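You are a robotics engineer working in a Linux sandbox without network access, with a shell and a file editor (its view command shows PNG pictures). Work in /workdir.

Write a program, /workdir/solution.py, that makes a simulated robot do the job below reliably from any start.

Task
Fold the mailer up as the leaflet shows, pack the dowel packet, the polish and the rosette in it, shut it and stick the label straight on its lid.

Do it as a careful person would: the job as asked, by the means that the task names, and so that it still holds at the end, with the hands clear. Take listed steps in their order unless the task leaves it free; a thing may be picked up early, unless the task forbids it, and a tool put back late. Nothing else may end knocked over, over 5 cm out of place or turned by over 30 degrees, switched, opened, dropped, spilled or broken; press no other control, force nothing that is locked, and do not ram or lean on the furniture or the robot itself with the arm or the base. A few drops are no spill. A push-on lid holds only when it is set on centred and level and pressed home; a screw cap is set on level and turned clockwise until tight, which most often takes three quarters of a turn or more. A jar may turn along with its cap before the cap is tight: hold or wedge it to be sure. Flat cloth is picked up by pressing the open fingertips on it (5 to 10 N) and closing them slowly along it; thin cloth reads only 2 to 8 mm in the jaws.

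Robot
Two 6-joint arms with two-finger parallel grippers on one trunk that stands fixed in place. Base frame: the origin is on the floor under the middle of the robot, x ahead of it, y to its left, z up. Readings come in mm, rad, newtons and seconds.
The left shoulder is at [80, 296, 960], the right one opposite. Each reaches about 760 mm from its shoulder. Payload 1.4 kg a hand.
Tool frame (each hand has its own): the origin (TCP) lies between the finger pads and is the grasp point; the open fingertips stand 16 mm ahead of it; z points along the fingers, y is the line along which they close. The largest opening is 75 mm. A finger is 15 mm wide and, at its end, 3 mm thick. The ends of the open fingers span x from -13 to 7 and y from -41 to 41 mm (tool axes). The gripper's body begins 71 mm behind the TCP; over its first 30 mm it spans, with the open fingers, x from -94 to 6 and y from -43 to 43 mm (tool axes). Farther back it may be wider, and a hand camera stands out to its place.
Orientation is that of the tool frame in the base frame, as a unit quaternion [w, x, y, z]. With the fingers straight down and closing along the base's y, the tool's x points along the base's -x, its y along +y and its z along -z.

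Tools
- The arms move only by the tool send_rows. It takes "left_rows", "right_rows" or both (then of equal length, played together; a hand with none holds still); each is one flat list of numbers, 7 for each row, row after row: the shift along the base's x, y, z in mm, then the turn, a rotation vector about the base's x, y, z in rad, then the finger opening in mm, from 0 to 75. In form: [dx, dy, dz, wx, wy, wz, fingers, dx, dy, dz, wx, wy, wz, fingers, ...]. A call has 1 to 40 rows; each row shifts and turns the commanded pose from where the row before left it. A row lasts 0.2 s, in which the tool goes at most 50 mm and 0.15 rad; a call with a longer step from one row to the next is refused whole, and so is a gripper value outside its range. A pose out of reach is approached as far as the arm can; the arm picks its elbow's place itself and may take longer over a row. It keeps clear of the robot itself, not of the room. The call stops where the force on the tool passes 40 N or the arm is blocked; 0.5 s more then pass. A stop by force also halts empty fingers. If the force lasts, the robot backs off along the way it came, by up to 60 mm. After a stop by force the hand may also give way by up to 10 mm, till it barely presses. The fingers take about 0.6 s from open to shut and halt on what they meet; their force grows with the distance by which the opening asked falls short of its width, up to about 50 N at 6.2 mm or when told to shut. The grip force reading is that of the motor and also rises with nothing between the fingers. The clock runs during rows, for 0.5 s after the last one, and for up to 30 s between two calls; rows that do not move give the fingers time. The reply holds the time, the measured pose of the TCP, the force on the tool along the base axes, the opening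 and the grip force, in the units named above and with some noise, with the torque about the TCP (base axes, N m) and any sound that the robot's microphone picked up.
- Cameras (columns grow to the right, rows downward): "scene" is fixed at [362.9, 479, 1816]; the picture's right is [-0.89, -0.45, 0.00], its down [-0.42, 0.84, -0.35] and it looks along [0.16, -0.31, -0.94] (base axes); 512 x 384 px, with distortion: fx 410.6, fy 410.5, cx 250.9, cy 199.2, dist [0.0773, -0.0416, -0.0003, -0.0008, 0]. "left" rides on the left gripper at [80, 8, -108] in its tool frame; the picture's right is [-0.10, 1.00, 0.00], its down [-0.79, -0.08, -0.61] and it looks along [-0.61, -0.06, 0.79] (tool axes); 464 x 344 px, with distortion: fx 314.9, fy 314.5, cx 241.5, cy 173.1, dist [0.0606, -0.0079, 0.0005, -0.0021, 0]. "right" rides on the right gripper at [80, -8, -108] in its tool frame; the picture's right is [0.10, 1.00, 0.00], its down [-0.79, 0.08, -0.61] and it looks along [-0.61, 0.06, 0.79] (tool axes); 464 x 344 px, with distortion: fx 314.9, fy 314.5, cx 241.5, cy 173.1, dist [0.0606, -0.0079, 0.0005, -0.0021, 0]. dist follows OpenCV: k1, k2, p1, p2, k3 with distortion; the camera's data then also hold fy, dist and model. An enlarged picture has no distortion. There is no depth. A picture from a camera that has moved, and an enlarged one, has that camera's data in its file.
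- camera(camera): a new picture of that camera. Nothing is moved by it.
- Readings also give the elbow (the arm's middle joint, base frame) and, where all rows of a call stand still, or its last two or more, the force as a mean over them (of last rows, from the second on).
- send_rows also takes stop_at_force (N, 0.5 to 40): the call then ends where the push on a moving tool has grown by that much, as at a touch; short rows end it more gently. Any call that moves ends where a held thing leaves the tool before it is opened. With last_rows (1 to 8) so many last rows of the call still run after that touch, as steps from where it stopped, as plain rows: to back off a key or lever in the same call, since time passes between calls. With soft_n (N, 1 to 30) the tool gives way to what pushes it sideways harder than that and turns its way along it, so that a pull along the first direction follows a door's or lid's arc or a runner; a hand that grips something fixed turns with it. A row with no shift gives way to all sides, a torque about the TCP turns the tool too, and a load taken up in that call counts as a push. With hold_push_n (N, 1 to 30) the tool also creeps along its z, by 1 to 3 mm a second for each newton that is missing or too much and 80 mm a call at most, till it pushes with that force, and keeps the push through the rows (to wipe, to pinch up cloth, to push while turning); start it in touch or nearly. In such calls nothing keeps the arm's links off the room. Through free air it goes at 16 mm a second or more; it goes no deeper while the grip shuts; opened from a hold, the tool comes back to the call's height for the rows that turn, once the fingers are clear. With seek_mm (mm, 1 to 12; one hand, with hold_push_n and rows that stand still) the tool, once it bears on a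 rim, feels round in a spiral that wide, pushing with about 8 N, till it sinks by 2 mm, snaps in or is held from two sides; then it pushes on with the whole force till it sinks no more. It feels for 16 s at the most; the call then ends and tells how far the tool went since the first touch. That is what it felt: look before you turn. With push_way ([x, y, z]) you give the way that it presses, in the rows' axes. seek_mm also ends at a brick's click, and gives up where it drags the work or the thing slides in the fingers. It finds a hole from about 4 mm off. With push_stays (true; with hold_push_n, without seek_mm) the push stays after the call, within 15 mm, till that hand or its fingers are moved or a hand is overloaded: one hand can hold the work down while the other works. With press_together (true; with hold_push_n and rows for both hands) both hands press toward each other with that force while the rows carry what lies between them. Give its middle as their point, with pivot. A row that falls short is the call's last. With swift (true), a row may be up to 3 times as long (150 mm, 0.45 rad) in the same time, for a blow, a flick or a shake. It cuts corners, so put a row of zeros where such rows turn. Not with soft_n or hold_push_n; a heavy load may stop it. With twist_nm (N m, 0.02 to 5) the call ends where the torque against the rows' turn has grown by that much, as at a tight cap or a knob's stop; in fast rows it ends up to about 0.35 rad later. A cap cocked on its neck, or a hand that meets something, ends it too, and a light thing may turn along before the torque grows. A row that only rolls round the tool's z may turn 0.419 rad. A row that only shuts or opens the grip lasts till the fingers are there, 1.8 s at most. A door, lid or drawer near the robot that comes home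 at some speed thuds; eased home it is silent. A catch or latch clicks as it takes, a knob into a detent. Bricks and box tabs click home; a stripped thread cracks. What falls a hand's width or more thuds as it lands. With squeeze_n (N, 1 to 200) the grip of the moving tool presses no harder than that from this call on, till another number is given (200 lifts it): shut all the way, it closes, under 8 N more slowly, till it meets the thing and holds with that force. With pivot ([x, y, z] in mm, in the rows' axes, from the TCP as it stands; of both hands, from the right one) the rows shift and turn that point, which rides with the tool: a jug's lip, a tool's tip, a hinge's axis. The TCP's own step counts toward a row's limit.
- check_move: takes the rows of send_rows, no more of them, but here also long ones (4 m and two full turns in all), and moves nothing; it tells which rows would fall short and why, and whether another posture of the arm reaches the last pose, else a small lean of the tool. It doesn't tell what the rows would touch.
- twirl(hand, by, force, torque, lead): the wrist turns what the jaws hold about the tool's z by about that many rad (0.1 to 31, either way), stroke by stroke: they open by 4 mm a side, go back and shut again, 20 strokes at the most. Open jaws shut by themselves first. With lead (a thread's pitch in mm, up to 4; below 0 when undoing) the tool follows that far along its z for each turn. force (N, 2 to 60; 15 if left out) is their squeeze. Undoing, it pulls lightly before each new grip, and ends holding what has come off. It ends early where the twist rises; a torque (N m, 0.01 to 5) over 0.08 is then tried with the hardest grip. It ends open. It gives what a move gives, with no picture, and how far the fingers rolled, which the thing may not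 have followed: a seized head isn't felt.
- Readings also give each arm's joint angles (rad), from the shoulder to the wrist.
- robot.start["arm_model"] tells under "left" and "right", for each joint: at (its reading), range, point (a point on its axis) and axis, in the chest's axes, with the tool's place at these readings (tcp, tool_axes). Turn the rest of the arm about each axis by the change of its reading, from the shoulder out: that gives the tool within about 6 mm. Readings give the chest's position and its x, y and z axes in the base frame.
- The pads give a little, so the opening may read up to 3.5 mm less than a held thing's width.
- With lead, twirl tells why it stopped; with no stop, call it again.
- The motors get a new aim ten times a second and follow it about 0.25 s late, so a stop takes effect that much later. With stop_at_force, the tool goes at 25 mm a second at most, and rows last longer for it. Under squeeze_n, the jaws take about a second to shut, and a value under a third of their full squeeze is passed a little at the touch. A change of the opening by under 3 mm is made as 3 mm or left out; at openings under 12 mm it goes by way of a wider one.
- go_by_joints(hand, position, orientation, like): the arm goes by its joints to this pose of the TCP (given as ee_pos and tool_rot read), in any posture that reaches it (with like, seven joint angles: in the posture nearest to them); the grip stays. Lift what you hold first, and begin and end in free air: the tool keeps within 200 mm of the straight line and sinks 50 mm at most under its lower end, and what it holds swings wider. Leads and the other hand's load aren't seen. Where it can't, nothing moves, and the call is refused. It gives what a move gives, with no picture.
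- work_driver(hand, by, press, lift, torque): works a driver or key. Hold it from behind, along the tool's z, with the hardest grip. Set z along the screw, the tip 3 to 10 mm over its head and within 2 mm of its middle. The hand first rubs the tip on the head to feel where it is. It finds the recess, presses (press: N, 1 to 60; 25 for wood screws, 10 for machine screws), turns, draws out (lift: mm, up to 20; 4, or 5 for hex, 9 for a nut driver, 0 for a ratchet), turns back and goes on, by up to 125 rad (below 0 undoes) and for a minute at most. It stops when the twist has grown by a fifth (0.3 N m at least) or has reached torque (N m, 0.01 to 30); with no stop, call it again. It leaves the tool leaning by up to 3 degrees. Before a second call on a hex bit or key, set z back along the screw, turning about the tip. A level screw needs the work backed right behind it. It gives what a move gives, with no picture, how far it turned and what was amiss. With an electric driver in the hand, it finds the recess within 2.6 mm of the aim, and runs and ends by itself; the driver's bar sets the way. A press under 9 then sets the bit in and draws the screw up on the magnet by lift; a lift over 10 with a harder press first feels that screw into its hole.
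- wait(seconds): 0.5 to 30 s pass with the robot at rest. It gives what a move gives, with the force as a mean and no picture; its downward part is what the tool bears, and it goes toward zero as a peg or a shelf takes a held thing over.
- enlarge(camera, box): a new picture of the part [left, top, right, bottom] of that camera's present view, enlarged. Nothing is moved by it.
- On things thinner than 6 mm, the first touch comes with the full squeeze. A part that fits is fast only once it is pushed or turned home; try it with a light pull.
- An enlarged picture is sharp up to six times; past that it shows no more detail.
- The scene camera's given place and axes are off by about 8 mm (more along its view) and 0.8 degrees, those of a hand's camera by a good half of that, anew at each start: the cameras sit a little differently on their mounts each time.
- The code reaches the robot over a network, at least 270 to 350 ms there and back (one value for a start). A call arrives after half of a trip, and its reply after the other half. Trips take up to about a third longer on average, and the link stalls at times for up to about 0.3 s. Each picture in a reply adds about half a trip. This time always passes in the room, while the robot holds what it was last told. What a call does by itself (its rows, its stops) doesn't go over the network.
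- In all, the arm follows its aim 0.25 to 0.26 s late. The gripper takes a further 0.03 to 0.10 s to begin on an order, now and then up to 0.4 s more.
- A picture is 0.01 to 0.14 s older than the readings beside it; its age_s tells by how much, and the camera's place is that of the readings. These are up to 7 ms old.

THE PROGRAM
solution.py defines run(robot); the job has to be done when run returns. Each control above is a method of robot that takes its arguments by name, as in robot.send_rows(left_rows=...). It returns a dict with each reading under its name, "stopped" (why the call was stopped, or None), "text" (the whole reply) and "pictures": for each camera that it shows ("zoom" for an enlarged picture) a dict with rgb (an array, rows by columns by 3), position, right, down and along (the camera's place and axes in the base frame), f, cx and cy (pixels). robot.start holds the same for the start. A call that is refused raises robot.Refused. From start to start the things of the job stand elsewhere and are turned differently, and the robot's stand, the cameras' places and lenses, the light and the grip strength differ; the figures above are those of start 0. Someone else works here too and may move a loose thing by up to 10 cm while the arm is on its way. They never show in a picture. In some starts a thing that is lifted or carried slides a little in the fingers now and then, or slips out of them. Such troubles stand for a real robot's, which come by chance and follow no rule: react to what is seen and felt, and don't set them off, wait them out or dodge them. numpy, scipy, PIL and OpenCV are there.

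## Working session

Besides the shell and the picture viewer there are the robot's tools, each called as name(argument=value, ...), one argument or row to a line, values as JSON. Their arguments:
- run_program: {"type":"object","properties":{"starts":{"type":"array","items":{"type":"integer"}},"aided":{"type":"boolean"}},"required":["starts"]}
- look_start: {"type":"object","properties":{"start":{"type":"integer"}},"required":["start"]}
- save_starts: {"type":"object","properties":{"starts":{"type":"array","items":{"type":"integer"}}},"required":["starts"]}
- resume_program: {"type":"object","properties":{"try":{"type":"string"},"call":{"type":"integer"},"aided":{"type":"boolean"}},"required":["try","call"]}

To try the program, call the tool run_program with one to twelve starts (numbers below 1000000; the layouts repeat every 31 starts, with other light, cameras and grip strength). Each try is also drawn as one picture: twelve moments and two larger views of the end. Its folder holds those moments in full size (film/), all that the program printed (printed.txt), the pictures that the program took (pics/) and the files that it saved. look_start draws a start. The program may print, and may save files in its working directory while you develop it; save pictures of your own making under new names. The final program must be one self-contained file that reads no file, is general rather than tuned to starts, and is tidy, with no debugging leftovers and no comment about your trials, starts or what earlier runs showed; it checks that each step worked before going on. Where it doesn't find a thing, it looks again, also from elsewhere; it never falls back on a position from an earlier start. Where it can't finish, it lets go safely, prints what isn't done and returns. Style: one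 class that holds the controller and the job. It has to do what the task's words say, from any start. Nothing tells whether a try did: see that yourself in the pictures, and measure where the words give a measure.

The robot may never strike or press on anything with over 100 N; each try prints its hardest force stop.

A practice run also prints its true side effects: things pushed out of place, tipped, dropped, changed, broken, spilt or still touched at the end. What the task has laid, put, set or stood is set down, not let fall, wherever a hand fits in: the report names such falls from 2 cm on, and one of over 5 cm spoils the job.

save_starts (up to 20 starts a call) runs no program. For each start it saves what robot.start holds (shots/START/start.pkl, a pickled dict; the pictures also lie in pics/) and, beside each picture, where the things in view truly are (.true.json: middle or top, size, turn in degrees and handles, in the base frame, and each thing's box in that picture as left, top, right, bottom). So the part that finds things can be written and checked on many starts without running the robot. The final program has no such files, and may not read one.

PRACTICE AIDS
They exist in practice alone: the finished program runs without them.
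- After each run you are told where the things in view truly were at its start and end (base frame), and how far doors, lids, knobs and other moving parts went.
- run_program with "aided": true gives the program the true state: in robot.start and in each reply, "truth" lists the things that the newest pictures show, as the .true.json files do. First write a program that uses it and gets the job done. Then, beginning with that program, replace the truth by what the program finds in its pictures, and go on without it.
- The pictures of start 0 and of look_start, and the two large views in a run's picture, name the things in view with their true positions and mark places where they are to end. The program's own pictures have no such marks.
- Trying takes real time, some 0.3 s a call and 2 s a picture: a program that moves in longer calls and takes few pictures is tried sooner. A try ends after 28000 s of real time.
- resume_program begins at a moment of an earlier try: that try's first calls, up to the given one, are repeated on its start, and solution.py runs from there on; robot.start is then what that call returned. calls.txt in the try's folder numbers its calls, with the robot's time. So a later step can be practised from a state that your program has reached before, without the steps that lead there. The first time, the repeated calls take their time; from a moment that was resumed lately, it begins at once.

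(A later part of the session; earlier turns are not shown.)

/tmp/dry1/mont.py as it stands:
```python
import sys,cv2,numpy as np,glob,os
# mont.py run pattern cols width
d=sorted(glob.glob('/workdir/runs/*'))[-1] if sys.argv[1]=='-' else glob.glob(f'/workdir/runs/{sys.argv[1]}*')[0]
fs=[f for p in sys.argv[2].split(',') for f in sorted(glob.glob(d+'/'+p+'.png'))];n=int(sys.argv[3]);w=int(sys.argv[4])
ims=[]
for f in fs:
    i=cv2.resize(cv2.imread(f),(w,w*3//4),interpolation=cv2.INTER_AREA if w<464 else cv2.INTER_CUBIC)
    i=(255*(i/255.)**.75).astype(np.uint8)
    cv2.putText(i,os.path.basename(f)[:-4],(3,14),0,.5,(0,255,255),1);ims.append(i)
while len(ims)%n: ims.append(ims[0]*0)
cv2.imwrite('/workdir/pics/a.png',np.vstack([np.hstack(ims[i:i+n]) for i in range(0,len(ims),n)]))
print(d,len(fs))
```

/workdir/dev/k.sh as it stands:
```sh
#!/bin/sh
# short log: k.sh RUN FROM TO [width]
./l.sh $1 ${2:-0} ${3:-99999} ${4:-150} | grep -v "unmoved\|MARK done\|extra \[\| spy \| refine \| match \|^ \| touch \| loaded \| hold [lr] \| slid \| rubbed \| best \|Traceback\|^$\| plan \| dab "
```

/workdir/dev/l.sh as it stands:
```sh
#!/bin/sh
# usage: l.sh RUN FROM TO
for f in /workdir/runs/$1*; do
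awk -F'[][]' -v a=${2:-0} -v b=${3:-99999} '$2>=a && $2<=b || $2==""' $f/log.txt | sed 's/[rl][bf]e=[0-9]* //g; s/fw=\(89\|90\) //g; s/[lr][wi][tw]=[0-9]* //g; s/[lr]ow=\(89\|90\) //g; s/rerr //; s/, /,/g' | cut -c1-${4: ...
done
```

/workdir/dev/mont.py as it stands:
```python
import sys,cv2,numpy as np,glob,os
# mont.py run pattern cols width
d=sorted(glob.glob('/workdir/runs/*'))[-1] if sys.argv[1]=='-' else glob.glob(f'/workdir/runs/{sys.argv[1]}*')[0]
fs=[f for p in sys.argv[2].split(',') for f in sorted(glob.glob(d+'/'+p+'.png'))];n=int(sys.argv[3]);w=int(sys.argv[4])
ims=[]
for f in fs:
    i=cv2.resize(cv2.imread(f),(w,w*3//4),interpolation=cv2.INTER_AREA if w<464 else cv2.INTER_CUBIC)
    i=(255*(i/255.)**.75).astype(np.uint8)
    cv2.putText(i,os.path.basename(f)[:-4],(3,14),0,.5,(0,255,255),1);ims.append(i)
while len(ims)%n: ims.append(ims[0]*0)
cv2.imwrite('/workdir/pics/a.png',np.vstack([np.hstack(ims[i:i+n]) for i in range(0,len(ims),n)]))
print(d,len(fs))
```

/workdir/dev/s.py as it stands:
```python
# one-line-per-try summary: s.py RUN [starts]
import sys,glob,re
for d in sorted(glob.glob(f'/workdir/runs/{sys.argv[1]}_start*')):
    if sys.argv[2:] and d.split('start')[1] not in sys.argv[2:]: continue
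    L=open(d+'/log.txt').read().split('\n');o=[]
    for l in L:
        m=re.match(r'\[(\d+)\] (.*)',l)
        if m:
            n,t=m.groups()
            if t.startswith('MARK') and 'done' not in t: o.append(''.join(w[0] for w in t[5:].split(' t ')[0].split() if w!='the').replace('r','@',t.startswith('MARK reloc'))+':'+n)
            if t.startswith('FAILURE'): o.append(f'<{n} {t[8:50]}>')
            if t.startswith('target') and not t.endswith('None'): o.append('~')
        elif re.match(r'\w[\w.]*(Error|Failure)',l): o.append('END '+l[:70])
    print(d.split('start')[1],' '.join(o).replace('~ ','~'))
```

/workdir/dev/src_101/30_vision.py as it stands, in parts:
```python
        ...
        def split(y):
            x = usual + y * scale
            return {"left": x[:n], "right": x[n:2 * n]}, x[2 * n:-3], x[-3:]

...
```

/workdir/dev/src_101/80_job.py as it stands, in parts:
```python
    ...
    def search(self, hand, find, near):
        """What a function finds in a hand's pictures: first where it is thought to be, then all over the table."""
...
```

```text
truly, at the start (base frame, mm): mailer middle [463.0, 231.0, 741.0], turned -93.0 degrees; dowel packet middle [432.0, -64.0, 750.0], turned -99.0 degrees; mailer inside top [467.0, 231.0, 743.0], turned -93.0 degrees; polish middle [417.0, -188.0, 749.0], turned -38.0 degrees; rosette middle [528.0, -118.0, 749.0], turned -170.0 degrees; label middle [577.0, 14.0, 815.0], turned -89.0 degrees; mailer right front ear middle [381.0, 123.0, 741.0], turned to -0.0 degrees (shut 90.0, open 0.0); mailer front wall middle [385.0, 235.0, 741.0], turned to 0.0 degrees (shut 90.0, open 0.0); mailer right inner wall middle [454.0, 53.0, 741.0], turned to 0.0 degrees (shut 90.0, open 0.0); mailer right outer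 wall middle [457.0, 111.0, 741.0], turned to -0.0 degrees (shut 90.0, open 0.0); mailer right wall top middle [456.0, 82.0, 741.0], turned to -0.0 degrees (shut 90.0, open 0.0); mailer left front ear middle [392.0, 347.0, 741.0], turned to -0.0 degrees (shut 90.0, open 0.0); mailer right back ear middle [534.0, 116.0, 741.0], turned to 0.0 degrees (shut 90.0, open 0.0); mailer back wall middle [541.0, 228.0, 741.0], turned to -0.0 degrees (shut 90.0, open 0.0); label feeder middle [620.0, 14.0, 777.0], turned -89.0 degrees; mailer left outer wall middle [468.0, 351.0, 741.0], turned to -0.0 degrees (shut 90.0, open 0.0)
truly, at the end (base frame, mm): mailer middle [493.0, 213.0, 742.0], turned 14.0 degrees; dowel packet middle [489.0, -8.0, 750.0], turned -100.0 degrees; mailer inside top [492.0, 217.0, 743.0], turned 14.0 degrees; polish middle [417.0, -188.0, 749.0], turned -38.0 degrees; rosette middle [528.0, -118.0, 749.0], turned -170.0 degrees; label middle [577.0, 14.0, 815.0], turned -89.0 degrees; mailer left lid wing middle [362.0, 314.0, 789.0], turned to -0.0 degrees (shut 90.0, open 0.0); mailer left inner wall middle [319.0, 169.0, 741.0], turned to 0.3 degrees (shut 90.0, open 0.0); mailer left wall top middle [347.0, 176.0, 742.0], turned to -0.3 degrees (shut 90.0, open 0.0); mailer left outer wall middle [376.0, 184.0, 742.0], turned to 0.0 degrees (shut 90.0, open 0.0); mailer left back ear middle [365.0, 260.0, 743.0], turned to 0.1 degrees (shut 90.0, open 0.0); mailer left front ear middle [402.0, 113.0, 751.0], turned to 0.0 degrees (shut 90.0, open 0.0); mailer tuck flap middle [451.0, 374.0, 851.0], turned to -0.0 degrees (shut 90.0, open 0.0); mailer lid middle [461.0, 339.0, 788.0], turned to 55.8 degrees (shut 90.0, open 0.0); mailer back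 wall middle [473.0, 289.0, 743.0], turned to 3.8 degrees (shut 90.0, open 0.0); mailer front wall middle [511.0, 140.0, 752.0], turned to 22.7 degrees (shut 90.0, open 0.0)
truly, parts that move: mailer right front ear turns from 90 (shut) to 0 (open) degrees: -0 at the start, -0 to -0 on the way, 0 at the end; mailer front wall turns from 90 (shut) to 0 (open) degrees: 0 at the start, 0 to 56.8 on the way, 22.7 at the end; mailer right inner wall turns from 90 (shut) to 0 (open) degrees: 0 at the start, 0 to 0 on the way, 0 at the end; mailer right outer wall turns from 90 (shut) to 0 (open) degrees: -0 at the start, -0 to 2.1 on the way, 0 at the end; mailer right wall top turns from 90 (shut) to 0 (open) degrees: -0 at the start, -0 to -0 on the way, -0 at the end; mailer left front ear turns from 90 (shut) to 0 (open) degrees: -0 at the start, -0 to -0 on the way, 0 at the end; mailer right back ear turns from 90 (shut) to 0 (open) degrees: 0 at the start, 0 to 0.6 on the way, 0.6 at the end; mailer back wall turns from 90 (shut) to 0 (open) degrees: -0 at the start, -0.1 to 23.7 on the way, 3.8 at the end

start 65: the program ran to its end; ended at 1084 s after 350 calls; force stops 0; side effects: none; picture: runs/101_start65/film.png
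truly, at the start (base frame, mm): mailer middle [510.0, 268.0, 741.0], turned -115.0 degrees; dowel packet middle [416.0, -77.0, 750.0], turned 24.0 degrees; mailer inside top [514.0, 266.0, 743.0], turned -115.0 degrees; polish middle [312.0, -64.0, 749.0], turned 60.0 degrees; rosette middle [366.0, -210.0, 749.0], turned 78.0 degrees; label middle [520.0, 20.0, 815.0], turned -115.0 degrees; mailer right front ear middle [393.0, 199.0, 741.0], turned to -0.0 degrees (shut 90.0, open 0.0); mailer front wall middle [440.0, 301.0, 741.0], turned to 0.0 degrees (shut 90.0, open 0.0); mailer right outer wall middle [459.0, 159.0, 741.0], turned to -0.0 degrees (shut 90.0, open 0.0); mailer right wall top middle [446.0, 132.0, 741.0], turned to -0.0 degrees (shut 90.0, open 0.0); mailer right inner wall middle [434.0, 106.0, 741.0], turned to 0.0 degrees (shut 90.0, open 0.0); mailer right back ear middle [531.0, 134.0, 741.0], turned to 0.0 degrees (shut 90.0, open 0.0); mailer left front ear middle [488.0, 402.0, 741.0], turned to -0.0 degrees (shut 90.0, open 0.0); mailer back wall middle [581.0, 235.0, 741.0], turned to -0.0 degrees (shut 90.0, open 0.0); label feeder middle [559.0, 2.0, 777.0], turned -115.0 degrees; mailer left outer wall middle [561.0, 377.0, 741.0], turned to -0.0 degrees (shut 90.0, open 0.0)
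truly, at the end (base frame, mm): mailer middle [481.0, 220.0, 742.0], turned 13.0 degrees; dowel packet middle [416.0, -77.0, 750.0], turned 24.0 degrees; mailer inside top [480.0, 224.0, 743.0], turned 13.0 degrees; polish middle [312.0, -64.0, 749.0], turned 60.0 degrees; rosette middle [366.0, -210.0, 749.0], turned 78.0 degrees; label middle [520.0, 20.0, 815.0], turned -115.0 degrees; mailer tuck flap middle [444.0, 376.0, 855.0], turned to -0.1 degrees (shut 90.0, open 0.0); mailer lid middle [451.0, 344.0, 790.0], turned to 58.5 degrees (shut 90.0, open 0.0); mailer left lid wing middle [353.0, 321.0, 791.0], turned to 0.1 degrees (shut 90.0, open 0.0); mailer right lid wing middle [550.0, 367.0, 791.0], turned to 0.2 degrees (shut 90.0, open 0.0); mailer back wall middle [463.0, 296.0, 744.0], turned to 4.6 degrees (shut 90.0, open 0.0); glide packet middle [500.0, 590.0, 750.0], turned -86.0 degrees; mailer left back ear middle [354.0, 269.0, 744.0], turned to 0.0 degrees (shut 90.0, open 0.0); mailer right back ear middle [572.0, 321.0, 744.0], turned to 0.0 degrees (shut 90.0, open 0.0); hinge packet middle [455.0, 685.0, 749.0], turned -98.0 degrees; mailer left outer wall middle [364.0, 193.0, 742.0], turned to 0.0 degrees (shut 90.0, open 0.0)
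truly, parts that move: mailer right front ear turns from 90 (shut) to 0 (open) degrees: -0 at the start, -0 to 0.1 on the way, 0 at the end; mailer front wall turns from 90 (shut) to 0 (open) degrees: 0 at the start, 0 to 55.3 on the way, 20.5 at the end; mailer right outer wall turns from 90 (shut) to 0 (open) degrees: -0 at the start, -0 to 1.2 on the way, 0.6 at the end; mailer right wall top turns from 90 (shut) to 0 (open) degrees: -0 at the start, -0 to -0 on the way, -0 at the end; mailer right inner wall turns from 90 (shut) to 0 (open) degrees: 0 at the start, 0 to 0 on the way, 0 at the end; mailer right back ear turns from 90 (shut) to 0 (open) degrees: 0 at the start, 0 to 0 on the way, 0 at the end; mailer left front ear turns from 90 (shut) to 0 (open) degrees: -0 at the start, -0 to 0.1 on the way, 0.1 at the end; mailer back wall turns from 90 (shut) to 0 (open) degrees: -0 at the start, -0.2 to 26 on the way, 4.6 at the end

start 66: the program ran to its end; ended at 1148 s after 346 calls; force stops 0; side effects: none; picture: runs/101_start66/film.png
truly, at the start (base frame, mm): mailer middle [358.0, 164.0, 741.0], turned -81.0 degrees; dowel packet middle [423.0, -262.0, 750.0], turned -123.0 degrees; mailer inside top [362.0, 164.0, 743.0], turned -81.0 degrees; polish middle [312.0, -166.0, 749.0], turned 142.0 degrees; rosette middle [521.0, -19.0, 749.0], turned 99.0 degrees; label middle [533.0, -146.0, 815.0], turned -72.0 degrees; mailer front wall middle [281.0, 152.0, 741.0], turned to 0.0 degrees (shut 90.0, open 0.0); mailer right front ear middle [299.0, 41.0, 741.0], turned to -0.0 degrees (shut 90.0, open 0.0); mailer right outer wall middle [376.0, 45.0, 741.0], turned to -0.0 degrees (shut 90.0, open 0.0); mailer right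 inner wall middle [385.0, -13.0, 741.0], turned to 0.0 degrees (shut 90.0, open 0.0); mailer left front ear middle [265.0, 263.0, 741.0], turned to -0.0 degrees (shut 90.0, open 0.0); mailer back wall middle [435.0, 175.0, 741.0], turned to -0.0 degrees (shut 90.0, open 0.0); mailer left outer wall middle [340.0, 282.0, 741.0], turned to -0.0 degrees (shut 90.0, open 0.0); mailer right wall top middle [380.0, 16.0, 741.0], turned to -0.0 degrees (shut 90.0, open 0.0); label feeder middle [574.0, -133.0, 777.0], turned -72.0 degrees; mailer right back ear middle [450.0, 64.0, 741.0], turned to 0.0 degrees (shut 90.0, open 0.0)
truly, at the end (base frame, mm): mailer middle [436.0, 247.0, 742.0], turned 165.0 degrees; dowel packet middle [423.0, -262.0, 750.0], turned -123.0 degrees; mailer inside top [435.0, 243.0, 743.0], turned 165.0 degrees; polish middle [312.0, -166.0, 749.0], turned 142.0 degrees; rosette middle [521.0, -19.0, 749.0], turned 99.0 degrees; label middle [533.0, -146.0, 815.0], turned -72.0 degrees; mailer right lid wing middle [305.0, 144.0, 787.0], turned to -0.0 degrees (shut 90.0, open 0.0); mailer tuck flap middle [392.0, 79.0, 847.0], turned to -0.0 degrees (shut 90.0, open 0.0); mailer right back ear middle [308.0, 201.0, 743.0], turned to 0.3 degrees (shut 90.0, open 0.0); mailer lid middle [403.0, 119.0, 787.0], turned to 51.9 degrees (shut 90.0, open 0.0); mailer right outer wall middle [320.0, 277.0, 742.0], turned to 0.0 degrees (shut 90.0, open 0.0); mailer right wall top middle [291.0, 285.0, 742.0], turned to -0.5 degrees (shut 90.0, open 0.0); mailer right inner wall middle [263.0, 292.0, 741.0], turned to 0.4 degrees (shut 90.0, open 0.0); mailer back wall middle [416.0, 171.0, 743.0], turned to 4.0 degrees (shut 90.0, open 0.0); mailer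 right front ear middle [346.0, 348.0, 749.0], turned to -0.0 degrees (shut 90.0, open 0.0); mailer left lid wing middle [500.0, 93.0, 787.0], turned to -0.0 degrees (shut 90.0, open 0.0)
truly, parts that move: mailer front wall turns from 90 (shut) to 0 (open) degrees: 0 at the start, 0 to 47.6 on the way, 18.5 at the end; mailer right front ear turns from 90 (shut) to 0 (open) degrees: -0 at the start, -0 to -0 on the way, -0 at the end; mailer right outer wall turns from 90 (shut) to 0 (open) degrees: -0 at the start, -0.5 to 0.6 on the way, 0 at the end; mailer right inner wall turns from 90 (shut) to 0 (open) degrees: 0 at the start, -0.1 to 1.1 on the way, 0.4 at the end; mailer left front ear turns from 90 (shut) to 0 (open) degrees: -0 at the start, -0 to 0.1 on the way, 0.1 at the end; mailer back wall turns from 90 (shut) to 0 (open) degrees: -0 at the start, -0.1 to 23.6 on the way, 4 at the end; mailer left outer wall turns from 90 (shut) to 0 (open) degrees: -0 at the start, -0 to 0.7 on the way, 0.1 at the end; mailer right wall top turns from 90 (shut) to 0 (open) degrees: -0 at the start, -0.5 to 0.7 on the way, -0.5 at the end

start 69: the program ran to its end; ended at 851 s after 258 calls; force stops 0; side effects: none; picture: runs/101_start69/film.png
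truly, at the start (base frame, mm): mailer middle [377.0, 279.0, 741.0], turned -87.0 degrees; dowel packet middle [465.0, -73.0, 750.0], turned -103.0 degrees; mailer inside top [381.0, 279.0, 743.0], turned -87.0 degrees; polish middle [536.0, -162.0, 749.0], turned 150.0 degrees; rosette middle [645.0, -182.0, 749.0], turned -112.0 degrees; label middle [571.0, 14.0, 815.0], turned -123.0 degrees; mailer right front ear middle [306.0, 163.0, 741.0], turned to -0.0 degrees (shut 90.0, open 0.0); mailer front wall middle [300.0, 275.0, 741.0], turned to -0.0 degrees (shut 90.0, open 0.0); mailer right outer wall middle [383.0, 159.0, 741.0], turned to -0.0 degrees (shut 90.0, open 0.0); mailer right wall top middle [384.0, 129.0, 741.0], turned to 0.0 degrees (shut 90.0, open 0.0); mailer right inner wall middle [386.0, 100.0, 741.0], turned to 0.0 degrees (shut 90.0, open 0.0); mailer right back ear middle [459.0, 170.0, 741.0], turned to 0.0 degrees (shut 90.0, open 0.0); mailer back wall middle [456.0, 283.0, 741.0], turned to -0.0 degrees (shut 90.0, open 0.0); mailer left front ear middle [296.0, 388.0, 741.0], turned to -0.0 degrees (shut 90.0, open 0.0); mailer left outer wall middle [372.0, 399.0, 741.0], turned to -0.0 degrees (shut 90.0, open 0.0); mailer right lid wing middle [537.0, 185.0, 741.0], turned to 0.0 degrees (shut 90.0, open 0.0)
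truly, at the end (base frame, mm): mailer middle [370.0, 256.0, 742.0], turned -169.0 degrees; dowel packet middle [465.0, -73.0, 750.0], turned -103.0 degrees; mailer inside top [371.0, 252.0, 743.0], turned -169.0 degrees; polish middle [536.0, -162.0, 749.0], turned 150.0 degrees; rosette middle [645.0, -182.0, 749.0], turned -112.0 degrees; label middle [571.0, 14.0, 815.0], turned -123.0 degrees; mailer right front ear middle [246.0, 308.0, 749.0], turned to -0.0 degrees (shut 90.0, open 0.0); mailer front wall middle [355.0, 331.0, 750.0], turned to 18.3 degrees (shut 90.0, open 0.0); mailer tuck flap middle [374.0, 235.0, 911.0], turned to 1.3 degrees (shut 90.0, open 0.0); mailer right lid wing middle [279.0, 194.0, 843.0], turned to -0.0 degrees (shut 90.0, open 0.0); mailer right outer wall middle [252.0, 233.0, 741.0], turned to -0.9 degrees (shut 90.0, open 0.0); mailer right wall top middle [223.0, 227.0, 741.0], turned to -0.0 degrees (shut 90.0, open 0.0); mailer right inner wall middle [195.0, 222.0, 740.0], turned to -0.0 degrees (shut 90.0, open 0.0); hinge packet middle [505.0, 585.0, 749.0], turned -98.0 degrees; mailer lid middle [378.0, 213.0, 842.0], turned to 24.3 degrees (shut 90.0, open 0.0); mailer left front ear middle [466.0, 351.0, 749.0], turned to 0.1 degrees (shut 90.0, open 0.0)
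truly, parts that move: mailer right front ear turns from 90 (shut) to 0 (open) degrees: -0 at the start, -0 to -0 on the way, -0 at the end; mailer front wall turns from 90 (shut) to 0 (open) degrees: -0 at the start, -0 to 48.2 on the way, 18.3 at the end; mailer right outer wall turns from 90 (shut) to 0 (open) degrees: -0 at the start, -0.9 to -0 on the way, -0.9 at the end; mailer right wall top turns from 90 (shut) to 0 (open) degrees: 0 at the start, 0 to 0 on the way, -0 at the end; mailer right inner wall turns from 90 (shut) to 0 (open) degrees: 0 at the start, 0 to 0 on the way, -0 at the end; mailer right back ear turns from 90 (shut) to 0 (open) degrees: 0 at the start, -3.3 to 0 on the way, -3.3 at the end; mailer back wall turns from 90 (shut) to 0 (open) degrees: -0 at the start, -0 to 140.5 on the way, 82.8 at the end; mailer left front ear turns from 90 (shut) to 0 (open) degrees: -0 at the start, -0 to 0.1 on the way, 0.1 at the end

start 71: the program ran to its end; ended at 866 s after 151 calls; force stops 0; side effects: none; picture: runs/101_start71/film.png
truly, at the start (base frame, mm): mailer middle [497.0, 270.0, 741.0], turned -110.0 degrees; dowel packet middle [436.0, -54.0, 750.0], turned -161.0 degrees; mailer inside top [501.0, 268.0, 743.0], turned -110.0 degrees; polish middle [465.0, -309.0, 749.0], turned -31.0 degrees; rosette middle [579.0, -40.0, 749.0], turned -16.0 degrees; label middle [675.0, -72.0, 815.0], turned -120.0 degrees; mailer right front ear middle [387.0, 190.0, 741.0], turned to -0.0 degrees (shut 90.0, open 0.0); mailer right inner wall middle [437.0, 101.0, 741.0], turned to 0.0 degrees (shut 90.0, open 0.0); mailer right wall top middle [447.0, 129.0, 741.0], turned to -0.0 degrees (shut 90.0, open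 0.0); mailer right outer wall middle [457.0, 157.0, 741.0], turned to -0.0 degrees (shut 90.0, open 0.0); mailer front wall middle [424.0, 296.0, 741.0], turned to 0.0 degrees (shut 90.0, open 0.0); mailer right back ear middle [532.0, 138.0, 741.0], turned to 0.0 degrees (shut 90.0, open 0.0); mailer left front ear middle [463.0, 401.0, 741.0], turned to -0.0 degrees (shut 90.0, open 0.0); mailer back wall middle [571.0, 243.0, 741.0], turned to -0.0 degrees (shut 90.0, open 0.0); mailer right lid wing middle [609.0, 122.0, 741.0], turned to 0.0 degrees (shut 90.0, open 0.0); mailer left outer wall middle [538.0, 383.0, 741.0], turned to -0.0 degrees (shut 90.0, open 0.0)
truly, at the end (base frame, mm): mailer middle [546.0, 235.0, 741.0], turned -87.0 degrees; dowel packet middle [436.0, -54.0, 750.0], turned -161.0 degrees; mailer inside top [550.0, 236.0, 743.0], turned -87.0 degrees; polish middle [465.0, -309.0, 749.0], turned -31.0 degrees; rosette middle [579.0, -40.0, 749.0], turned -16.0 degrees; label middle [675.0, -72.0, 815.0], turned -120.0 degrees; mailer front wall middle [468.0, 231.0, 742.0], turned to 0.0 degrees (shut 90.0, open 0.0); mailer left front ear middle [463.0, 343.0, 742.0], turned to 0.0 degrees (shut 90.0, open 0.0); mailer left outer wall middle [539.0, 355.0, 742.0], turned to 0.0 degrees (shut 90.0, open 0.0); mailer left wall top middle [538.0, 385.0, 742.0], turned to -0.0 degrees (shut 90.0, open 0.0); mailer back wall middle [624.0, 240.0, 741.0], turned to -0.0 degrees (shut 90.0, open 0.0); mailer left inner wall middle [536.0, 414.0, 742.0], turned to -0.0 degrees (shut 90.0, open 0.0); mailer left back ear middle [616.0, 352.0, 742.0], turned to 0.0 degrees (shut 90.0, open 0.0); mailer right front ear middle [476.0, 119.0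, 742.0], turned to 0.0 degrees (shut 90.0, open 0.0); mailer right outer wall middle [553.0, 116.0, 742.0], turned to 0.0 degrees (shut 90.0, open 0.0); mailer right wall top middle [554.0, 86.0, 742.0], turned to -0.0 degrees (shut 90.0, open 0.0)
truly, parts that move: mailer right front ear turns from 90 (shut) to 0 (open) degrees: -0 at the start, -0 to -0 on the way, 0 at the end; mailer right inner wall turns from 90 (shut) to 0 (open) degrees: 0 at the start, 0 to 0 on the way, -0 at the end; mailer right wall top turns from 90 (shut) to 0 (open) degrees: -0 at the start, -0 to -0 on the way, -0 at the end; mailer right outer wall turns from 90 (shut) to 0 (open) degrees: -0 at the start, -0 to -0 on the way, 0 at the end; mailer front wall turns from 90 (shut) to 0 (open) degrees: 0 at the start, 0 to 0 on the way, 0 at the end; mailer right back ear turns from 90 (shut) to 0 (open) degrees: 0 at the start, 0 to 0 on the way, 0 at the end; mailer left front ear turns from 90 (shut) to 0 (open) degrees: -0 at the start, -0 to -0 on the way, 0 at the end; mailer back wall turns from 90 (shut) to 0 (open) degrees: -0 at the start, -0 to -0 on the way, -0 at the end

start 74: the program ran to its end; ended at 1203 s after 341 calls; force stops 0; side effects: none; picture: runs/101_start74/film.png
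truly, at the start (base frame, mm): mailer middle [434.0, 270.0, 741.0], turned -122.0 degrees; dowel packet middle [520.0, -202.0, 750.0], turned -15.0 degrees; mailer inside top [437.0, 268.0, 743.0], turned -122.0 degrees; polish middle [445.0, -51.0, 749.0], turned 147.0 degrees; rosette middle [403.0, -236.0, 749.0], turned -21.0 degrees; label middle [590.0, -43.0, 815.0], turned -66.0 degrees; mailer right front ear middle [310.0, 215.0, 741.0], turned to -0.0 degrees (shut 90.0, open 0.0); mailer right outer wall middle [371.0, 168.0, 741.0], turned to -0.0 degrees (shut 90.0, open 0.0); mailer right wall top middle [355.0, 143.0, 741.0], turned to -0.0 degrees (shut 90.0, open 0.0); mailer right inner wall middle [340.0, 118.0, 741.0], turned to 0.0 degrees (shut 90.0, open 0.0); mailer front wall middle [368.0, 311.0, 741.0], turned to 0.0 degrees (shut 90.0, open 0.0); mailer right back ear middle [440.0, 135.0, 741.0], turned to 0.0 degrees (shut 90.0, open 0.0); mailer back wall middle [501.0, 229.0, 741.0], turned to -0.0 degrees (shut 90.0, open 0.0); mailer right lid wing middle [513.0, 103.0, 741.0], turned to 0.0 degrees (shut 90.0, open 0.0); mailer left front ear middle [428.0, 406.0, 741.0], turned to -0.0 degrees (shut 90.0, open 0.0); mailer left outer wall middle [497.0, 372.0, 741.0], turned to -0.0 degrees (shut 90.0, open 0.0)
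truly, at the end (base frame, mm): mailer middle [391.0, 123.0, 742.0], turned 77.0 degrees; dowel packet middle [520.0, -202.0, 750.0], turned -15.0 degrees; mailer inside top [387.0, 124.0, 743.0], turned 77.0 degrees; polish middle [445.0, -51.0, 749.0], turned 147.0 degrees; rosette middle [345.0, -209.0, 749.0], turned -16.0 degrees; label middle [590.0, -43.0, 815.0], turned -66.0 degrees; mailer right lid wing middle [341.0, 238.0, 839.0], turned to 0.0 degrees (shut 90.0, open 0.0); hinge packet middle [505.0, 635.0, 749.0], turned -98.0 degrees; mailer right inner wall middle [430.0, 298.0, 742.0], turned to -0.0 degrees (shut 90.0, open 0.0); mailer right back ear middle [368.0, 220.0, 774.0], turned to 89.8 degrees (shut 90.0, open 0.0); mailer tuck flap middle [321.0, 139.0, 911.0], turned to 1.2 degrees (shut 90.0, open 0.0); mailer right wall top middle [423.0, 269.0, 742.0], turned to -0.0 degrees (shut 90.0, open 0.0); glide packet middle [550.0, 540.0, 750.0], turned -86.0 degrees
truly, parts that move: mailer right front ear turns from 90 (shut) to 0 (open) degrees: -0 at the start, -5.7 to 92 on the way, 51.7 at the end; mailer right outer wall turns from 90 (shut) to 0 (open) degrees: -0 at the start, -0 to 0.9 on the way, 0.1 at the end; mailer right wall top turns from 90 (shut) to 0 (open) degrees: -0 at the start, -0 to -0 on the way, -0 at the end; mailer right inner wall turns from 90 (shut) to 0 (open) degrees: 0 at the start, 0 to 0 on the way, -0 at the end; mailer front wall turns from 90 (shut) to 0 (open) degrees: 0 at the start, 0 to 144.9 on the way, 84.6 at the end; mailer right back ear turns from 90 (shut) to 0 (open) degrees: 0 at the start, -0.8 to 165.6 on the way, 89.8 at the end; mailer back wall turns from 90 (shut) to 0 (open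) degrees: -0 at the start, -0.4 to 140.6 on the way, 63 at the end; mailer right lid wing turns from 90 (shut) to 0 (open) degrees: 0 at the start, 0 to 0 on the way, 0 at the end
```

```bash
cd /workdir/dev; python3 s.py 101 | cut -c1-260; cat > /tmp/a.py <<'E'
import glob,re
for f in sorted(glob.glob('/workdir/runs/101*/log.txt')):
    L=open(f).read().split('\n');c=0
    for i,l in enumerate(L):
        if 'fold raise the back wall' in l and 'plan' in L[i+1]:
            pre=[x for x in L[:i] if ' seen ' in x][-1]
            g=lambda x,k:(re.search(r'\b'+k+r'=(-?\d+)',x) or [0,'?'])[1]
            a,b=pre.split('| true')
            pk=next((x for x in L[i:] if ' peek ' in x),'');post=next((x for x in L[i:] if ' seen ' in x),'| true').split('| true')[1]
            last=[x for x in L[i:L.index(pk)] if 'extra' in x] if pk else []
            print(f.split('/')[3][:11],l.split()[0],'pre',g(a,'bw'),g(a,'l'),'T',g(b,'bw'),g(b,'l'),'|',re.search(r'plan (.*\))',L[i+1])[1],'| n',len(last),'peek',g(pk,'bw'),g(pk,'l'),'post',g(post,'bw'),g(post,'l'));c+=1
            if c>1: break
E
python3 /tmp/a.py
```

```text
36 Sfb:57 ll:92 ~@:117 tub:144 ~~~@:220 rbw:256 rbw:285 ~~@:313 rfw:340 rfw:370 ~END TimeoutError: quorum
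37 Sfb:55 ~@:82 ll:111 tub:135 rbw:174 rfw:206 <207 there is no place at which the hands reach> <209 there is no place at which the hands reach> <211 there is no place at which the hands reach> <213 there is no place at which the hands reach> <215 there is no 
51 Sfb:55 ~@:84 ll:118 tub:145 rbw:173 rbw:207 rbw:241 rbw:268 rbw:297 END TimeoutError: tries raise the back wall
53 Sfb:55 ll:97 tub:122 rbw:157 rbw:192 rbw:219 rbw:246 rbw:274 END TimeoutError: tries raise the back wall
54 Sfb:53 ~~@:105 ll:138 tub:165 ~~~~~~@:295 rbw:341 ~@:362 rbw:397 ~END TimeoutError: quorum
59 Sfb:54 ~@:79 ll:114 ll:137 <139 there is no place at which the hands reach> <141 there is no place at which the hands reach> <143 there is no place at which the hands reach> <145 there is no place at which the hands reach> <147 there is no place at which th
61 Sfb:54 ~@:81 ll:111 tub:136 rbw:172 ~~@:214 rbw:252 rbw:288 rbw:321 rbw:352 END TimeoutError: tries raise the back wall
65 Sfb:56 ~~@:104 ll:145 tub:171 rbw:208 rbw:244 rbw:280 rbw:319 rbw:349 END TimeoutError: tries raise the back wall
66 Sfb:56 <78 the left hand cannot reach [587. 226. 786.> ll:107 ~@:129 tub:153 ~@:174 rbw:209 rbw:243 rbw:279 rbw:315 rbw:345 END TimeoutError: tries raise the back wall
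69 Sfb:54 ~@:77 ll:110 tub:135 rbw:164 rbw:196 rbw:217 rbw:235 rbw:257 END TimeoutError: tries raise the back wall
71 Sfb:56 ~<91 the mailer cannot be made out ['fold_once'> <103 the mailer cannot be made out ['check', 'i> <115 the mailer cannot be made out ['check', 'i> <127 the mailer cannot be made out ['check', 'i> <139 the mailer cannot be made out ['check', 'i> END T
74 Sfb:55 ~@:79 ll:109 tub:137 rbw:171 ~@:184 rfw:213 tilfe:244 ~@:262 tilbe:290 tirbe:316 END TimeoutError: quorum
101_start36 [220] pre 2 15 T ? ? | right (0.0, 30, (45, 45), 0, -1) | n 18 peek 140 38 post ? ?
101_start36 [256] pre 81 24 T ? ? | right (0.0, -30, (45, 45), 0, -1) | n 13 peek 143 41 post ? ?
101_start37 [135] pre ? 16 T 1 14 | left (0.0, -64, (45, 45), 0, -1) | n 18 peek 140 46 post ? ?
101_start51 [145] pre ? 19 T 1 15 | right (1.5, 64, (45, 45), 15, 1) | n 12 peek ? 93 post 5 30
101_start51 [173] pre ? 37 T 5 30 | right (0.0, 64, (45, 45), 0, 1) | n 18 peek 7 52 post 4 42
101_start53 [122] pre ? 17 T 0 15 | right (0.0, 64, (45, 45), 0, 1) | n 18 peek 6 50 post 5 25
101_start53 [157] pre 5 27 T 5 25 | right (0.0, 64, (45, 45), 0, 1) | n 18 peek 6 50 post 4 36
101_start54 [295] pre ? 21 T ? 12 | left (3.5, -64, (45, 45), 35, -1) | n 18 peek 2 10 post 2 10
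101_start54 [362] pre ? 18 T ? 11 | left (0.0, -30, (45, 45), 0, -1) | n 18 peek 141 44 post ? ?
101_start61 [136] pre ? 16 T 0 15 | left (0.0, -64, (45, 45), 0, -1) | n 17 peek 6 43 post 6 24
101_start61 [214] pre 3 32 T 6 27 | left (1.5, 30, (45, 45), 15, -1) | n 18 peek 7 ? post 5 39
101_start65 [171] pre ? 16 T 0 15 | left (1.5, -30, (45, 45), 15, -1) | n 18 peek 8 47 post 7 23
101_start65 [208] pre 5 26 T 7 23 | left (1.5, -30, (45, 45), 15, -1) | n 17 peek 8 48 post 6 34
101_start66 [174] pre ? 14 T ? ? | right (0.0, 30, (45, 45), 0, 1) | n 18 peek 6 46 post 5 23
101_start66 [209] pre 6 24 T 5 23 | right (1.5, 30, (45, 45), -15, -1) | n 18 peek 7 49 post 5 35
101_start69 [135] pre ? 15 T 4 12 | right (3.5, -30, (45, 45), -35, 1) | n 9 peek 70 44 post ? ?
101_start69 [164] pre 35 23 T ? ? | right (1.5, 30, (45, 45), -15, 1) | n 16 peek 140 44 post ? 24
101_start74 [137] pre ? 15 T 0 13 | left (0.0, -64, (45, 45), 0, -1) | n 18 peek 140 47 post ? ?
```

```bash
cd /workdir/dev; f(){ awk -F'[][]' -v a=$2 -v b=$3 '$2>=a && $2<=b' /workdir/runs/101_start$1/log.txt | cut -c1-${4:-140} | sed 's/plan \[.*\] extra/x/;s/rerr.*//'; }; f 53 122 152; f 37 135 165; f 51 145 168; python3 mont.py 101_start53 "$(cd /workdir/runs/101_start53; ls p01[2-5]*.png | sed 's/.png//' | head -6 | tr '\n' ',' | sed 's/,$//')" 3 512; ls /workdir/runs/101_start53/p01[2-5]*.png
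```

```text
[122] match 2 87.9 991.2 []
[122] seen [500.1, 169.7, 157.8] fw=18 l=17 | true rw=0 row=0 t=1 bw=0 l=15 lw=0 (([503.0, 168.0, 743.0], 158.0), ([505.0, 172.0, 742.0], 15
[122] MARK tip up the blank t 388.9
[122] fold raise the back wall 6.7
[122] plan right (0.0, 64, (45, 45), 0, 1) 6.7 [175.7, -6.6, 6.6] [-0.4, 0.4, -0.9] [0.7, 0.7, 0.0] 36.0 15.0
[125] refine left [-2.1, 0.8, -0.3] 66.0 70
[127] hold l tipM [180.9, -4.3, 3.4] err [5.2, 2.3, -3.3] 
[129] refine right [0.2, -1.1, 0.5] 149.5 175
[132] [0, 17, 0] x [0. 0. 0.] r tipM [65.5, 238.3, 26.1] err [1.5, 1.3, -1.2] 
[133] [1, 26, 8] x [-0.1 -0.1  0. ] r tipM [65.6, 220.5, 60.8] err [1.6, 6.9, -6.8] 
[134] [1, 34, 17] x [-0.  -1.1  0.3] r tipM [62.2, 175.5, 101.4] err [-1.8, -1.5, 2.9] 
[135] [0, 33, 28] x [ 0.1 -1.2 -0.1] r tipM [64.0, 152.2, 111.8] err [-0.0, 2.4, -1.8] 
[136] [0, 33, 40] x [ 0.2 -1.7 -0.2] r tipM [64.6, 126.0, 127.3] err [0.6, 1.4, -4.0] 
[137] [0, 33, 52] x [ 0.1 -1.4  0.4] r tipM [64.4, 91.5, 148.8] err [0.4, -3.3, 4.9] 
[138] [0, 33, 65] x [ 0.  -1.2  0.1] r tipM [62.9, 59.8, 152.7] err [-1.1, -2.1, 2.7] 
[139] [0, 33, 78] x [ 0.1 -0.9 -0. ] r tipM [63.1, 29.2, 144.6] err [-0.9, 1.8, -3.6] 
[140] [0, 33, 92] x [ 0.2 -1.   0.3] r tipM [65.0, -10.0, 138.4] err [1.0, -3.2, 0.3] 
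[141] [24, 74] x [0.2 0.  0.7] r tipM [64.3, 56.1, 118.5] err [0.3, -3.4, 2.4] 
[142] [20, 68] x [0.1 0.8 0.9] r tipM [63.8, 71.5, 83.1] err [-0.2, -3.6, 5.6] 
[143] [23, 83] x [0.1 0.9 0.4] r tipM [64.3, 54.1, 78.4] err [0.3, 1.3, -2.3] 
[144] [25, 98] x [0.1 0.9 0.6] r tipM [64.1, 33.1, 74.3] err [0.1, 1.9, -3.3] 
[145] [25, 113] x [0.1 0.8 0.8] r tipM [65.1, 15.9, 64.3] err [1.1, 3.9, -5.3] 
[146] [25, 128] x [0.  0.4 1. ] r tipM [64.9, -0.5, 51.3] err [0.9, 3.7, -6.1] 
[147] [25, 143] x [-0.   0.3  1.4] r tipM [64.2, -12.6, 35.7] err [0.2, 4.1, -5.7] 
[148] [25, 158] x [ 0.  -0.1  1.7] r tipM [64.1, -21.4, 18.0] err [0.1, 3.2, -4.6] 
[149] [25, 158] x [ 0.  -0.3  1.9] r tipM [61.9, -22.2, 19.3] err [-2.1, 2.5, -3.3] 
[150] peek rw=0 riw=0 rwt=0 bw=6 l=50 rfe=0 fw=18 low=0 | in ([503.0, 169.0, 743.0], 158.0)
[135] match 2 84.0 1066.5 []
[135] seen [497.7, 199.0, 12.0] fw=22 l=16 rwt=12 riw=-1 | true bw=1 low=0 l=14 t=1 (([489.0, 201.0, 744.0], 12.0), ([490.0, 197.0, 743.0], 
[135] MARK tip up the blank t 459.4
[135] fold raise the back wall 1.1
[135] plan left (0.0, -64, (45, 45), 0, -1) 1.1 [-125.7, -18.2, 8.8] [0.5, 0.6, -0.6] [-0.8, 0.6, -0.2] 0.0 11.3
[139] refine right [-0.1, -3.4, -3.0] 154.6 253
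[141] STOPPED stopped in row 9 (right hand): the arm was blocked (hand on something outside); the commanded pose is now the measured one
[144] hold r tipM [-129.8, -22.4, 1.2] err [-4.2, -4.2, -7.5] 
[146] refine left [0.0, 0.6, -1.9] 118.7 162
[149] [0, 16, 0] x [0. 0. 0.] l tipM [-64.8, 235.8, 23.2] err [-0.8, -1.4, -2.6] 
[150] [1, 25, 8] x [0.1 0.5 0.7] l tipM [-63.5, 219.5, 64.0] err [0.5, 5.1, -2.0] 
[151] [1, 33, 17] x [ 0.1 -0.4  0.7] l tipM [-61.2, 182.2, 98.5] err [2.8, 3.6, 1.4] 
[152] [0, 32, 28] x [-0.2 -1.3  0. ] l tipM [-62.7, 153.5, 109.3] err [1.3, 2.4, -3.6] 
[153] [0, 32, 40] x [-0.3 -1.5  0.6] l tipM [-63.1, 125.2, 128.4] err [0.9, -0.7, -2.4] 
[154] [0, 32, 52] x [-0.5 -1.   1.3] l tipM [-65.1, 95.5, 144.5] err [-1.1, -0.7, 0.8] 
[155] [0, 32, 65] x [-0.4 -1.   1.1] l tipM [-64.0, 61.6, 151.9] err [-0.0, -1.7, 1.8] 
[156] [0, 32, 78] x [-0.4 -0.7  0.9] l tipM [-65.5, 26.3, 151.2] err [-1.5, -2.4, 2.5] 
[157] [0, 32, 92] x [-0.2 -0.4  0.6] l tipM [-66.6, -7.5, 141.9] err [-2.6, -1.9, 2.9] 
[158] [24, 74] x [ 0.2 -0.3  0.1] l tipM [-62.9, 58.0, 117.7] err [1.1, -2.2, 1.5] 
[159] [19, 68] x [-0.   0.2  0.1] l tipM [-62.9, 73.5, 80.6] err [1.1, -1.8, 3.2] 
[160] [22, 83] x [-0.1  0.3 -0.5] l tipM [-62.9, 56.4, 79.0] err [1.1, 3.3, -1.7] 
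[161] [24, 98] x [-0.2 -0.3 -0.4] l tipM [-66.2, 33.0, 74.0] err [-2.2, 1.6, -3.8] 
[162] [24, 113] x [-0.  -0.4  0.2] l tipM [-66.3, 12.7, 68.9] err [-2.3, 0.5, -0.9] 
[163] [24, 128] x [ 0.2 -0.5  0.3] l tipM [-66.8, -3.8, 58.0] err [-2.8, 0.2, 0.3] 
[164] [24, 143] x [ 0.6 -0.7  0.1] l tipM [-67.1, -16.1, 43.8] err [-3.1, 0.4, 2.1] 
[165] [24, 158] x [ 1.  -1.2 -0.6] l tipM [-58.7, -29.2, 31.4] err [5.3, -4.6, 8.5] 
[145] match 2 85.8 1054.7 []
[145] seen [467.8, 146.8, -190.0] fw=17 l=19 | true bw=1 l=15 t=1 (([463.0, 153.0, 743.0], 171.0), ([463.0, 156.0, 742.0], 171.0)) 1.7
[145] MARK tip up the blank t 482.8
[145] fold raise the back wall 4.9
[145] plan right (1.5, 64, (45, 45), 15, 1) 4.9 [179.1, -15.7, 3.7] [-0.2, -0.0, -1.0] [1.0, -0.1, -0.2] 0.0 17.2
[148] refine left [-2.4, 4.5, 0.5] 74.9 85
[150] hold l tipM [188.0, -20.1, 0.2] err [8.9, -4.3, -3.5] 
[152] refine right [0.1, -0.9, 0.4] 159.0 192
[154] [0, 19, 0] x [0. 0. 0.] r tipM [66.2, 237.3, 30.1] err [2.2, 1.4, -2.3] 
[155] [1, 29, 8] x [-0.2 -0.   0.4] r tipM [63.4, 214.3, 70.8] err [-0.6, 2.7, -0.8] 
[156] [1, 37, 17] x [-0.1 -0.8  0.2] r tipM [63.0, 173.7, 107.0] err [-1.0, -0.1, 5.4] 
[157] [0, 36, 28] x [ 0.1 -1.5 -0.9] r tipM [63.5, 147.1, 112.1] err [-0.5, 1.8, -4.1] 
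[158] [0, 36, 40] x [ 0.2 -1.6 -0.4] r tipM [63.9, 120.2, 128.5] err [-0.1, 0.5, -4.4] 
[159] [0, 36, 52] x [ 0.2 -1.2  0.4] r tipM [64.4, 89.3, 144.8] err [0.4, -0.6, 0.4] 
[160] [0, 36, 65] x [ 0.1 -1.1  0.4] r tipM [64.0, 55.0, 152.6] err [0.0, -2.3, 3.3] 
[161] [0, 36, 78] x [ 0.1 -0.8  0.1] r tipM [63.5, 24.4, 142.8] err [-0.5, 1.2, -3.8] 
[162] [0, 36, 92] x [ 0.2 -0.8  0.5] r tipM [64.4, -11.7, 137.3] err [0.4, -1.4, 1.5] 
[163] [27, 74] x [ 0.1 -0.5  0.4] r tipM [62.1, 46.6, 136.9] err [-1.9, -11.1, 20.9] 
[164] [27, 74] x [ 0.2  0.3 -1.7] r tipM [64.2, 49.1, 130.1] err [0.2, -8.5, 14.1] 
[165] [23, 68] x [ 0.1  1.1 -2.8] r tipM [63.7, 44.2, 127.3] err [-0.3, -30.8, 49.7] 
[166] peek rwt=0 riw=0 l=93 t=6 | in ([464.0, 158.0, 743.0], 172.0)
/workdir/runs/101_start53 6
/workdir/runs/101_start53/p0120s.png
/workdir/runs/101_start53/p0122l.png
/workdir/runs/101_start53/p0125l.png
/workdir/runs/101_start53/p0129r.png
/workdir/runs/101_start53/p0150s.png
/workdir/runs/101_start53/p0155s.png
/workdir/runs/101_start53/p0157l.png
```

```bash
cd /workdir/dev; ./k.sh 101_start37 170 211 230 | head -14; echo; ./k.sh 101_start59 79 141 200| head -16; echo;  ./k.sh 101_start71 56 104 200| head -20; echo; ./k.sh 101_start69 135 260 200 | head -40
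```

```text
[174] seen [499.6,194.5,9.9] fw=21 bw=83 l=26 | true (([491.0,195.0,743.0],10.0),([492.0,191.0,742.0],10.0)) 1.9
[174] MARK raise the back wall t 567.2
[174] fold raise the front wall 0.1
[200] peek fw=144 lfe=-16 bw=81 l=26 t=0 | in ([492.0,199.0,743.0],12.0)
[206] seen [500.5,198.7,11.5] fw=83 bw=83 l=26 | true (([492.0,199.0,743.0],12.0),([493.0,196.0,742.0],12.0)) 1.0
[206] MARK raise the front wall t 661.4
[206] fold turn in the left back ear None
[206] fold turn in the left front ear None
[206] fold turn in the right back ear None
[206] fold turn in the right front ear None
[207] FAILURE there is no place at which the hands reach the mailer ['fold_once','relocate']
[208] seen [500.5,198.6,11.5] fw=83 bw=83 l=26 rfe=-4 | true (([492.0,199.0,743.0],12.0),([493.0,196.0,742.0],12.0)) 0.8
[208] fold turn in the left back ear None
[208] fold turn in the left front ear None

[79] seen [364.4,269.1,-172.2]  | true row=0 (([365.0,275.0,743.0],-172.0),([364.0,279.0,742.0],-172.0)) 1.5
[79] MARK relocated t 270.3
[79] fold lift the lid 11.4
[93] up r tipM [34.2,149.6,132.0] err [7.2,-15.8,-7.8] 2.6 F [2.0,2.0,-1.2] g 69.9
[94] peek low=0 row=0 bw=4 l=0 | in ([365.0,275.0,743.0],-172.0)
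[104] up r tipM [30.2,164.2,130.2] err [3.2,-1.3,-9.8] 1.3 F [1.9,5.2,-0.4] g 70.3
[105] peek low=0 row=0 bw=29 l=14 t=4 | in ([365.0,276.0,743.0],-172.0)
[114] seen [364.0,271.0,-172.3] fw=41 l=4 | true row=0 bw=8 lw=0 l=-1 t=0 (([365.0,276.0,746.0],-172.0),([364.0,280.0,745.0],-172.0)) 7.9
[114] MARK lift the lid t 388.6
[114] fold lift the lid 11.6
[129] up r tipM [33.6,155.7,135.4] err [6.6,-10.6,-10.2] 2.0 F [1.6,4.4,-0.9] g 69.9
[130] peek low=0 row=0 bw=36 l=11 t=2 | in ([364.0,277.0,743.0],-173.0)
[137] seen [364.0,271.2,-172.6] fw=19 bw=6 l=-1 low=6 | true row=0 bw=11 lw=0 l=-1 t=1 (([365.0,276.0,748.0],-173.0),([364.0,280.0,746.0],-173.0)) 7.9
[137] MARK lift the lid t 488.3
[137] fold raise the back wall None
[139] FAILURE there is no place at which the hands reach the mailer ['fold_once','relocate']

[56] seen [502.4,270.8,-109.6]  | true  (([501.0,268.0,743.0],-110.0),([497.0,270.0,741.0],-110.0)) 0.1
[56] MARK STEP find the blank t 142.6
[56] fold lift the lid None
[57] target [517.4,150.8,10.4] 73.9 ('left',17,[517.0,151.0,10.0],[115.0,0.0,11.0])
[91] FAILURE the mailer cannot be made out ['fold_once','relocate','check','inspect']
[103] FAILURE the mailer cannot be made out ['check','inspect']
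TimeoutError: quorum

[135] seen [381.4,259.4,-168.5] fw=22 l=15 | true row=0 bw=4 l=12 t=1 (([371.0,251.0,745.0],-168.0),([370.0,255.0,743.0],-168.0)) 2.0
[135] MARK tip up the blank t 468.4
[135] fold raise the back wall -5.7
[157] peek bw=70 l=44 t=1 | in ([371.0,252.0,743.0],-169.0)
[164] seen [379.8,259.6,-168.6] fw=20 bw=35 l=23 | true fw=18 row=0 (([371.0,252.0,743.0],-169.0),([370.0,255.0,742.0],-169.0)) 1.5
[164] MARK raise the back wall t 550.5
[164] fold raise the back wall 3.6
[189] peek fw=18 bw=140 lbe=-9 l=44 t=1 | in ([371.0,252.0,743.0],-169.0)
[196] seen [380.6,260.4,-168.9] fw=20 bw=82 l=27 | true fw=18 row=0 l=24 t=1 (([371.0,252.0,743.0],-169.0),([370.0,256.0,741.0],-169.0)) 1.2
[196] MARK raise the back wall t 638.6
[196] fold raise the back wall 5.3
[212] peek bw=103 l=30 t=1 | in ([371.0,252.0,743.0],-169.0)
[217] seen [380.7,260.3,-168.9] fw=20 bw=81 l=27 | true fw=18 row=0 l=24 t=1 (([371.0,252.0,743.0],-169.0),([370.0,256.0,742.0],-169.0)) 1.0
[217] MARK raise the back wall t 710.4
[217] fold raise the back wall 7.3
[230] peek bw=102 l=30 t=1 | in ([371.0,252.0,743.0],-169.0)
[235] seen [380.7,260.3,-169.0] fw=20 bw=81 l=27 | true fw=18 row=0 l=24 t=1 (([371.0,252.0,743.0],-169.0),([370.0,256.0,742.0],-169.0)) 0.8
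[235] MARK raise the back wall t 774.7
[235] fold raise the back wall 3.8
[252] peek bw=103 l=30 t=1 | in ([371.0,252.0,743.0],-169.0)
[257] seen [380.8,260.3,-168.9] fw=20 bw=81 l=27 | true fw=18 row=0 l=24 t=1 (([371.0,252.0,743.0],-169.0),([370.0,256.0,742.0],-169.0)) 0.9
[257] MARK raise the back wall t 846.6
[257] fold raise the back wall 7.5
TimeoutError: tries raise the back wall
```

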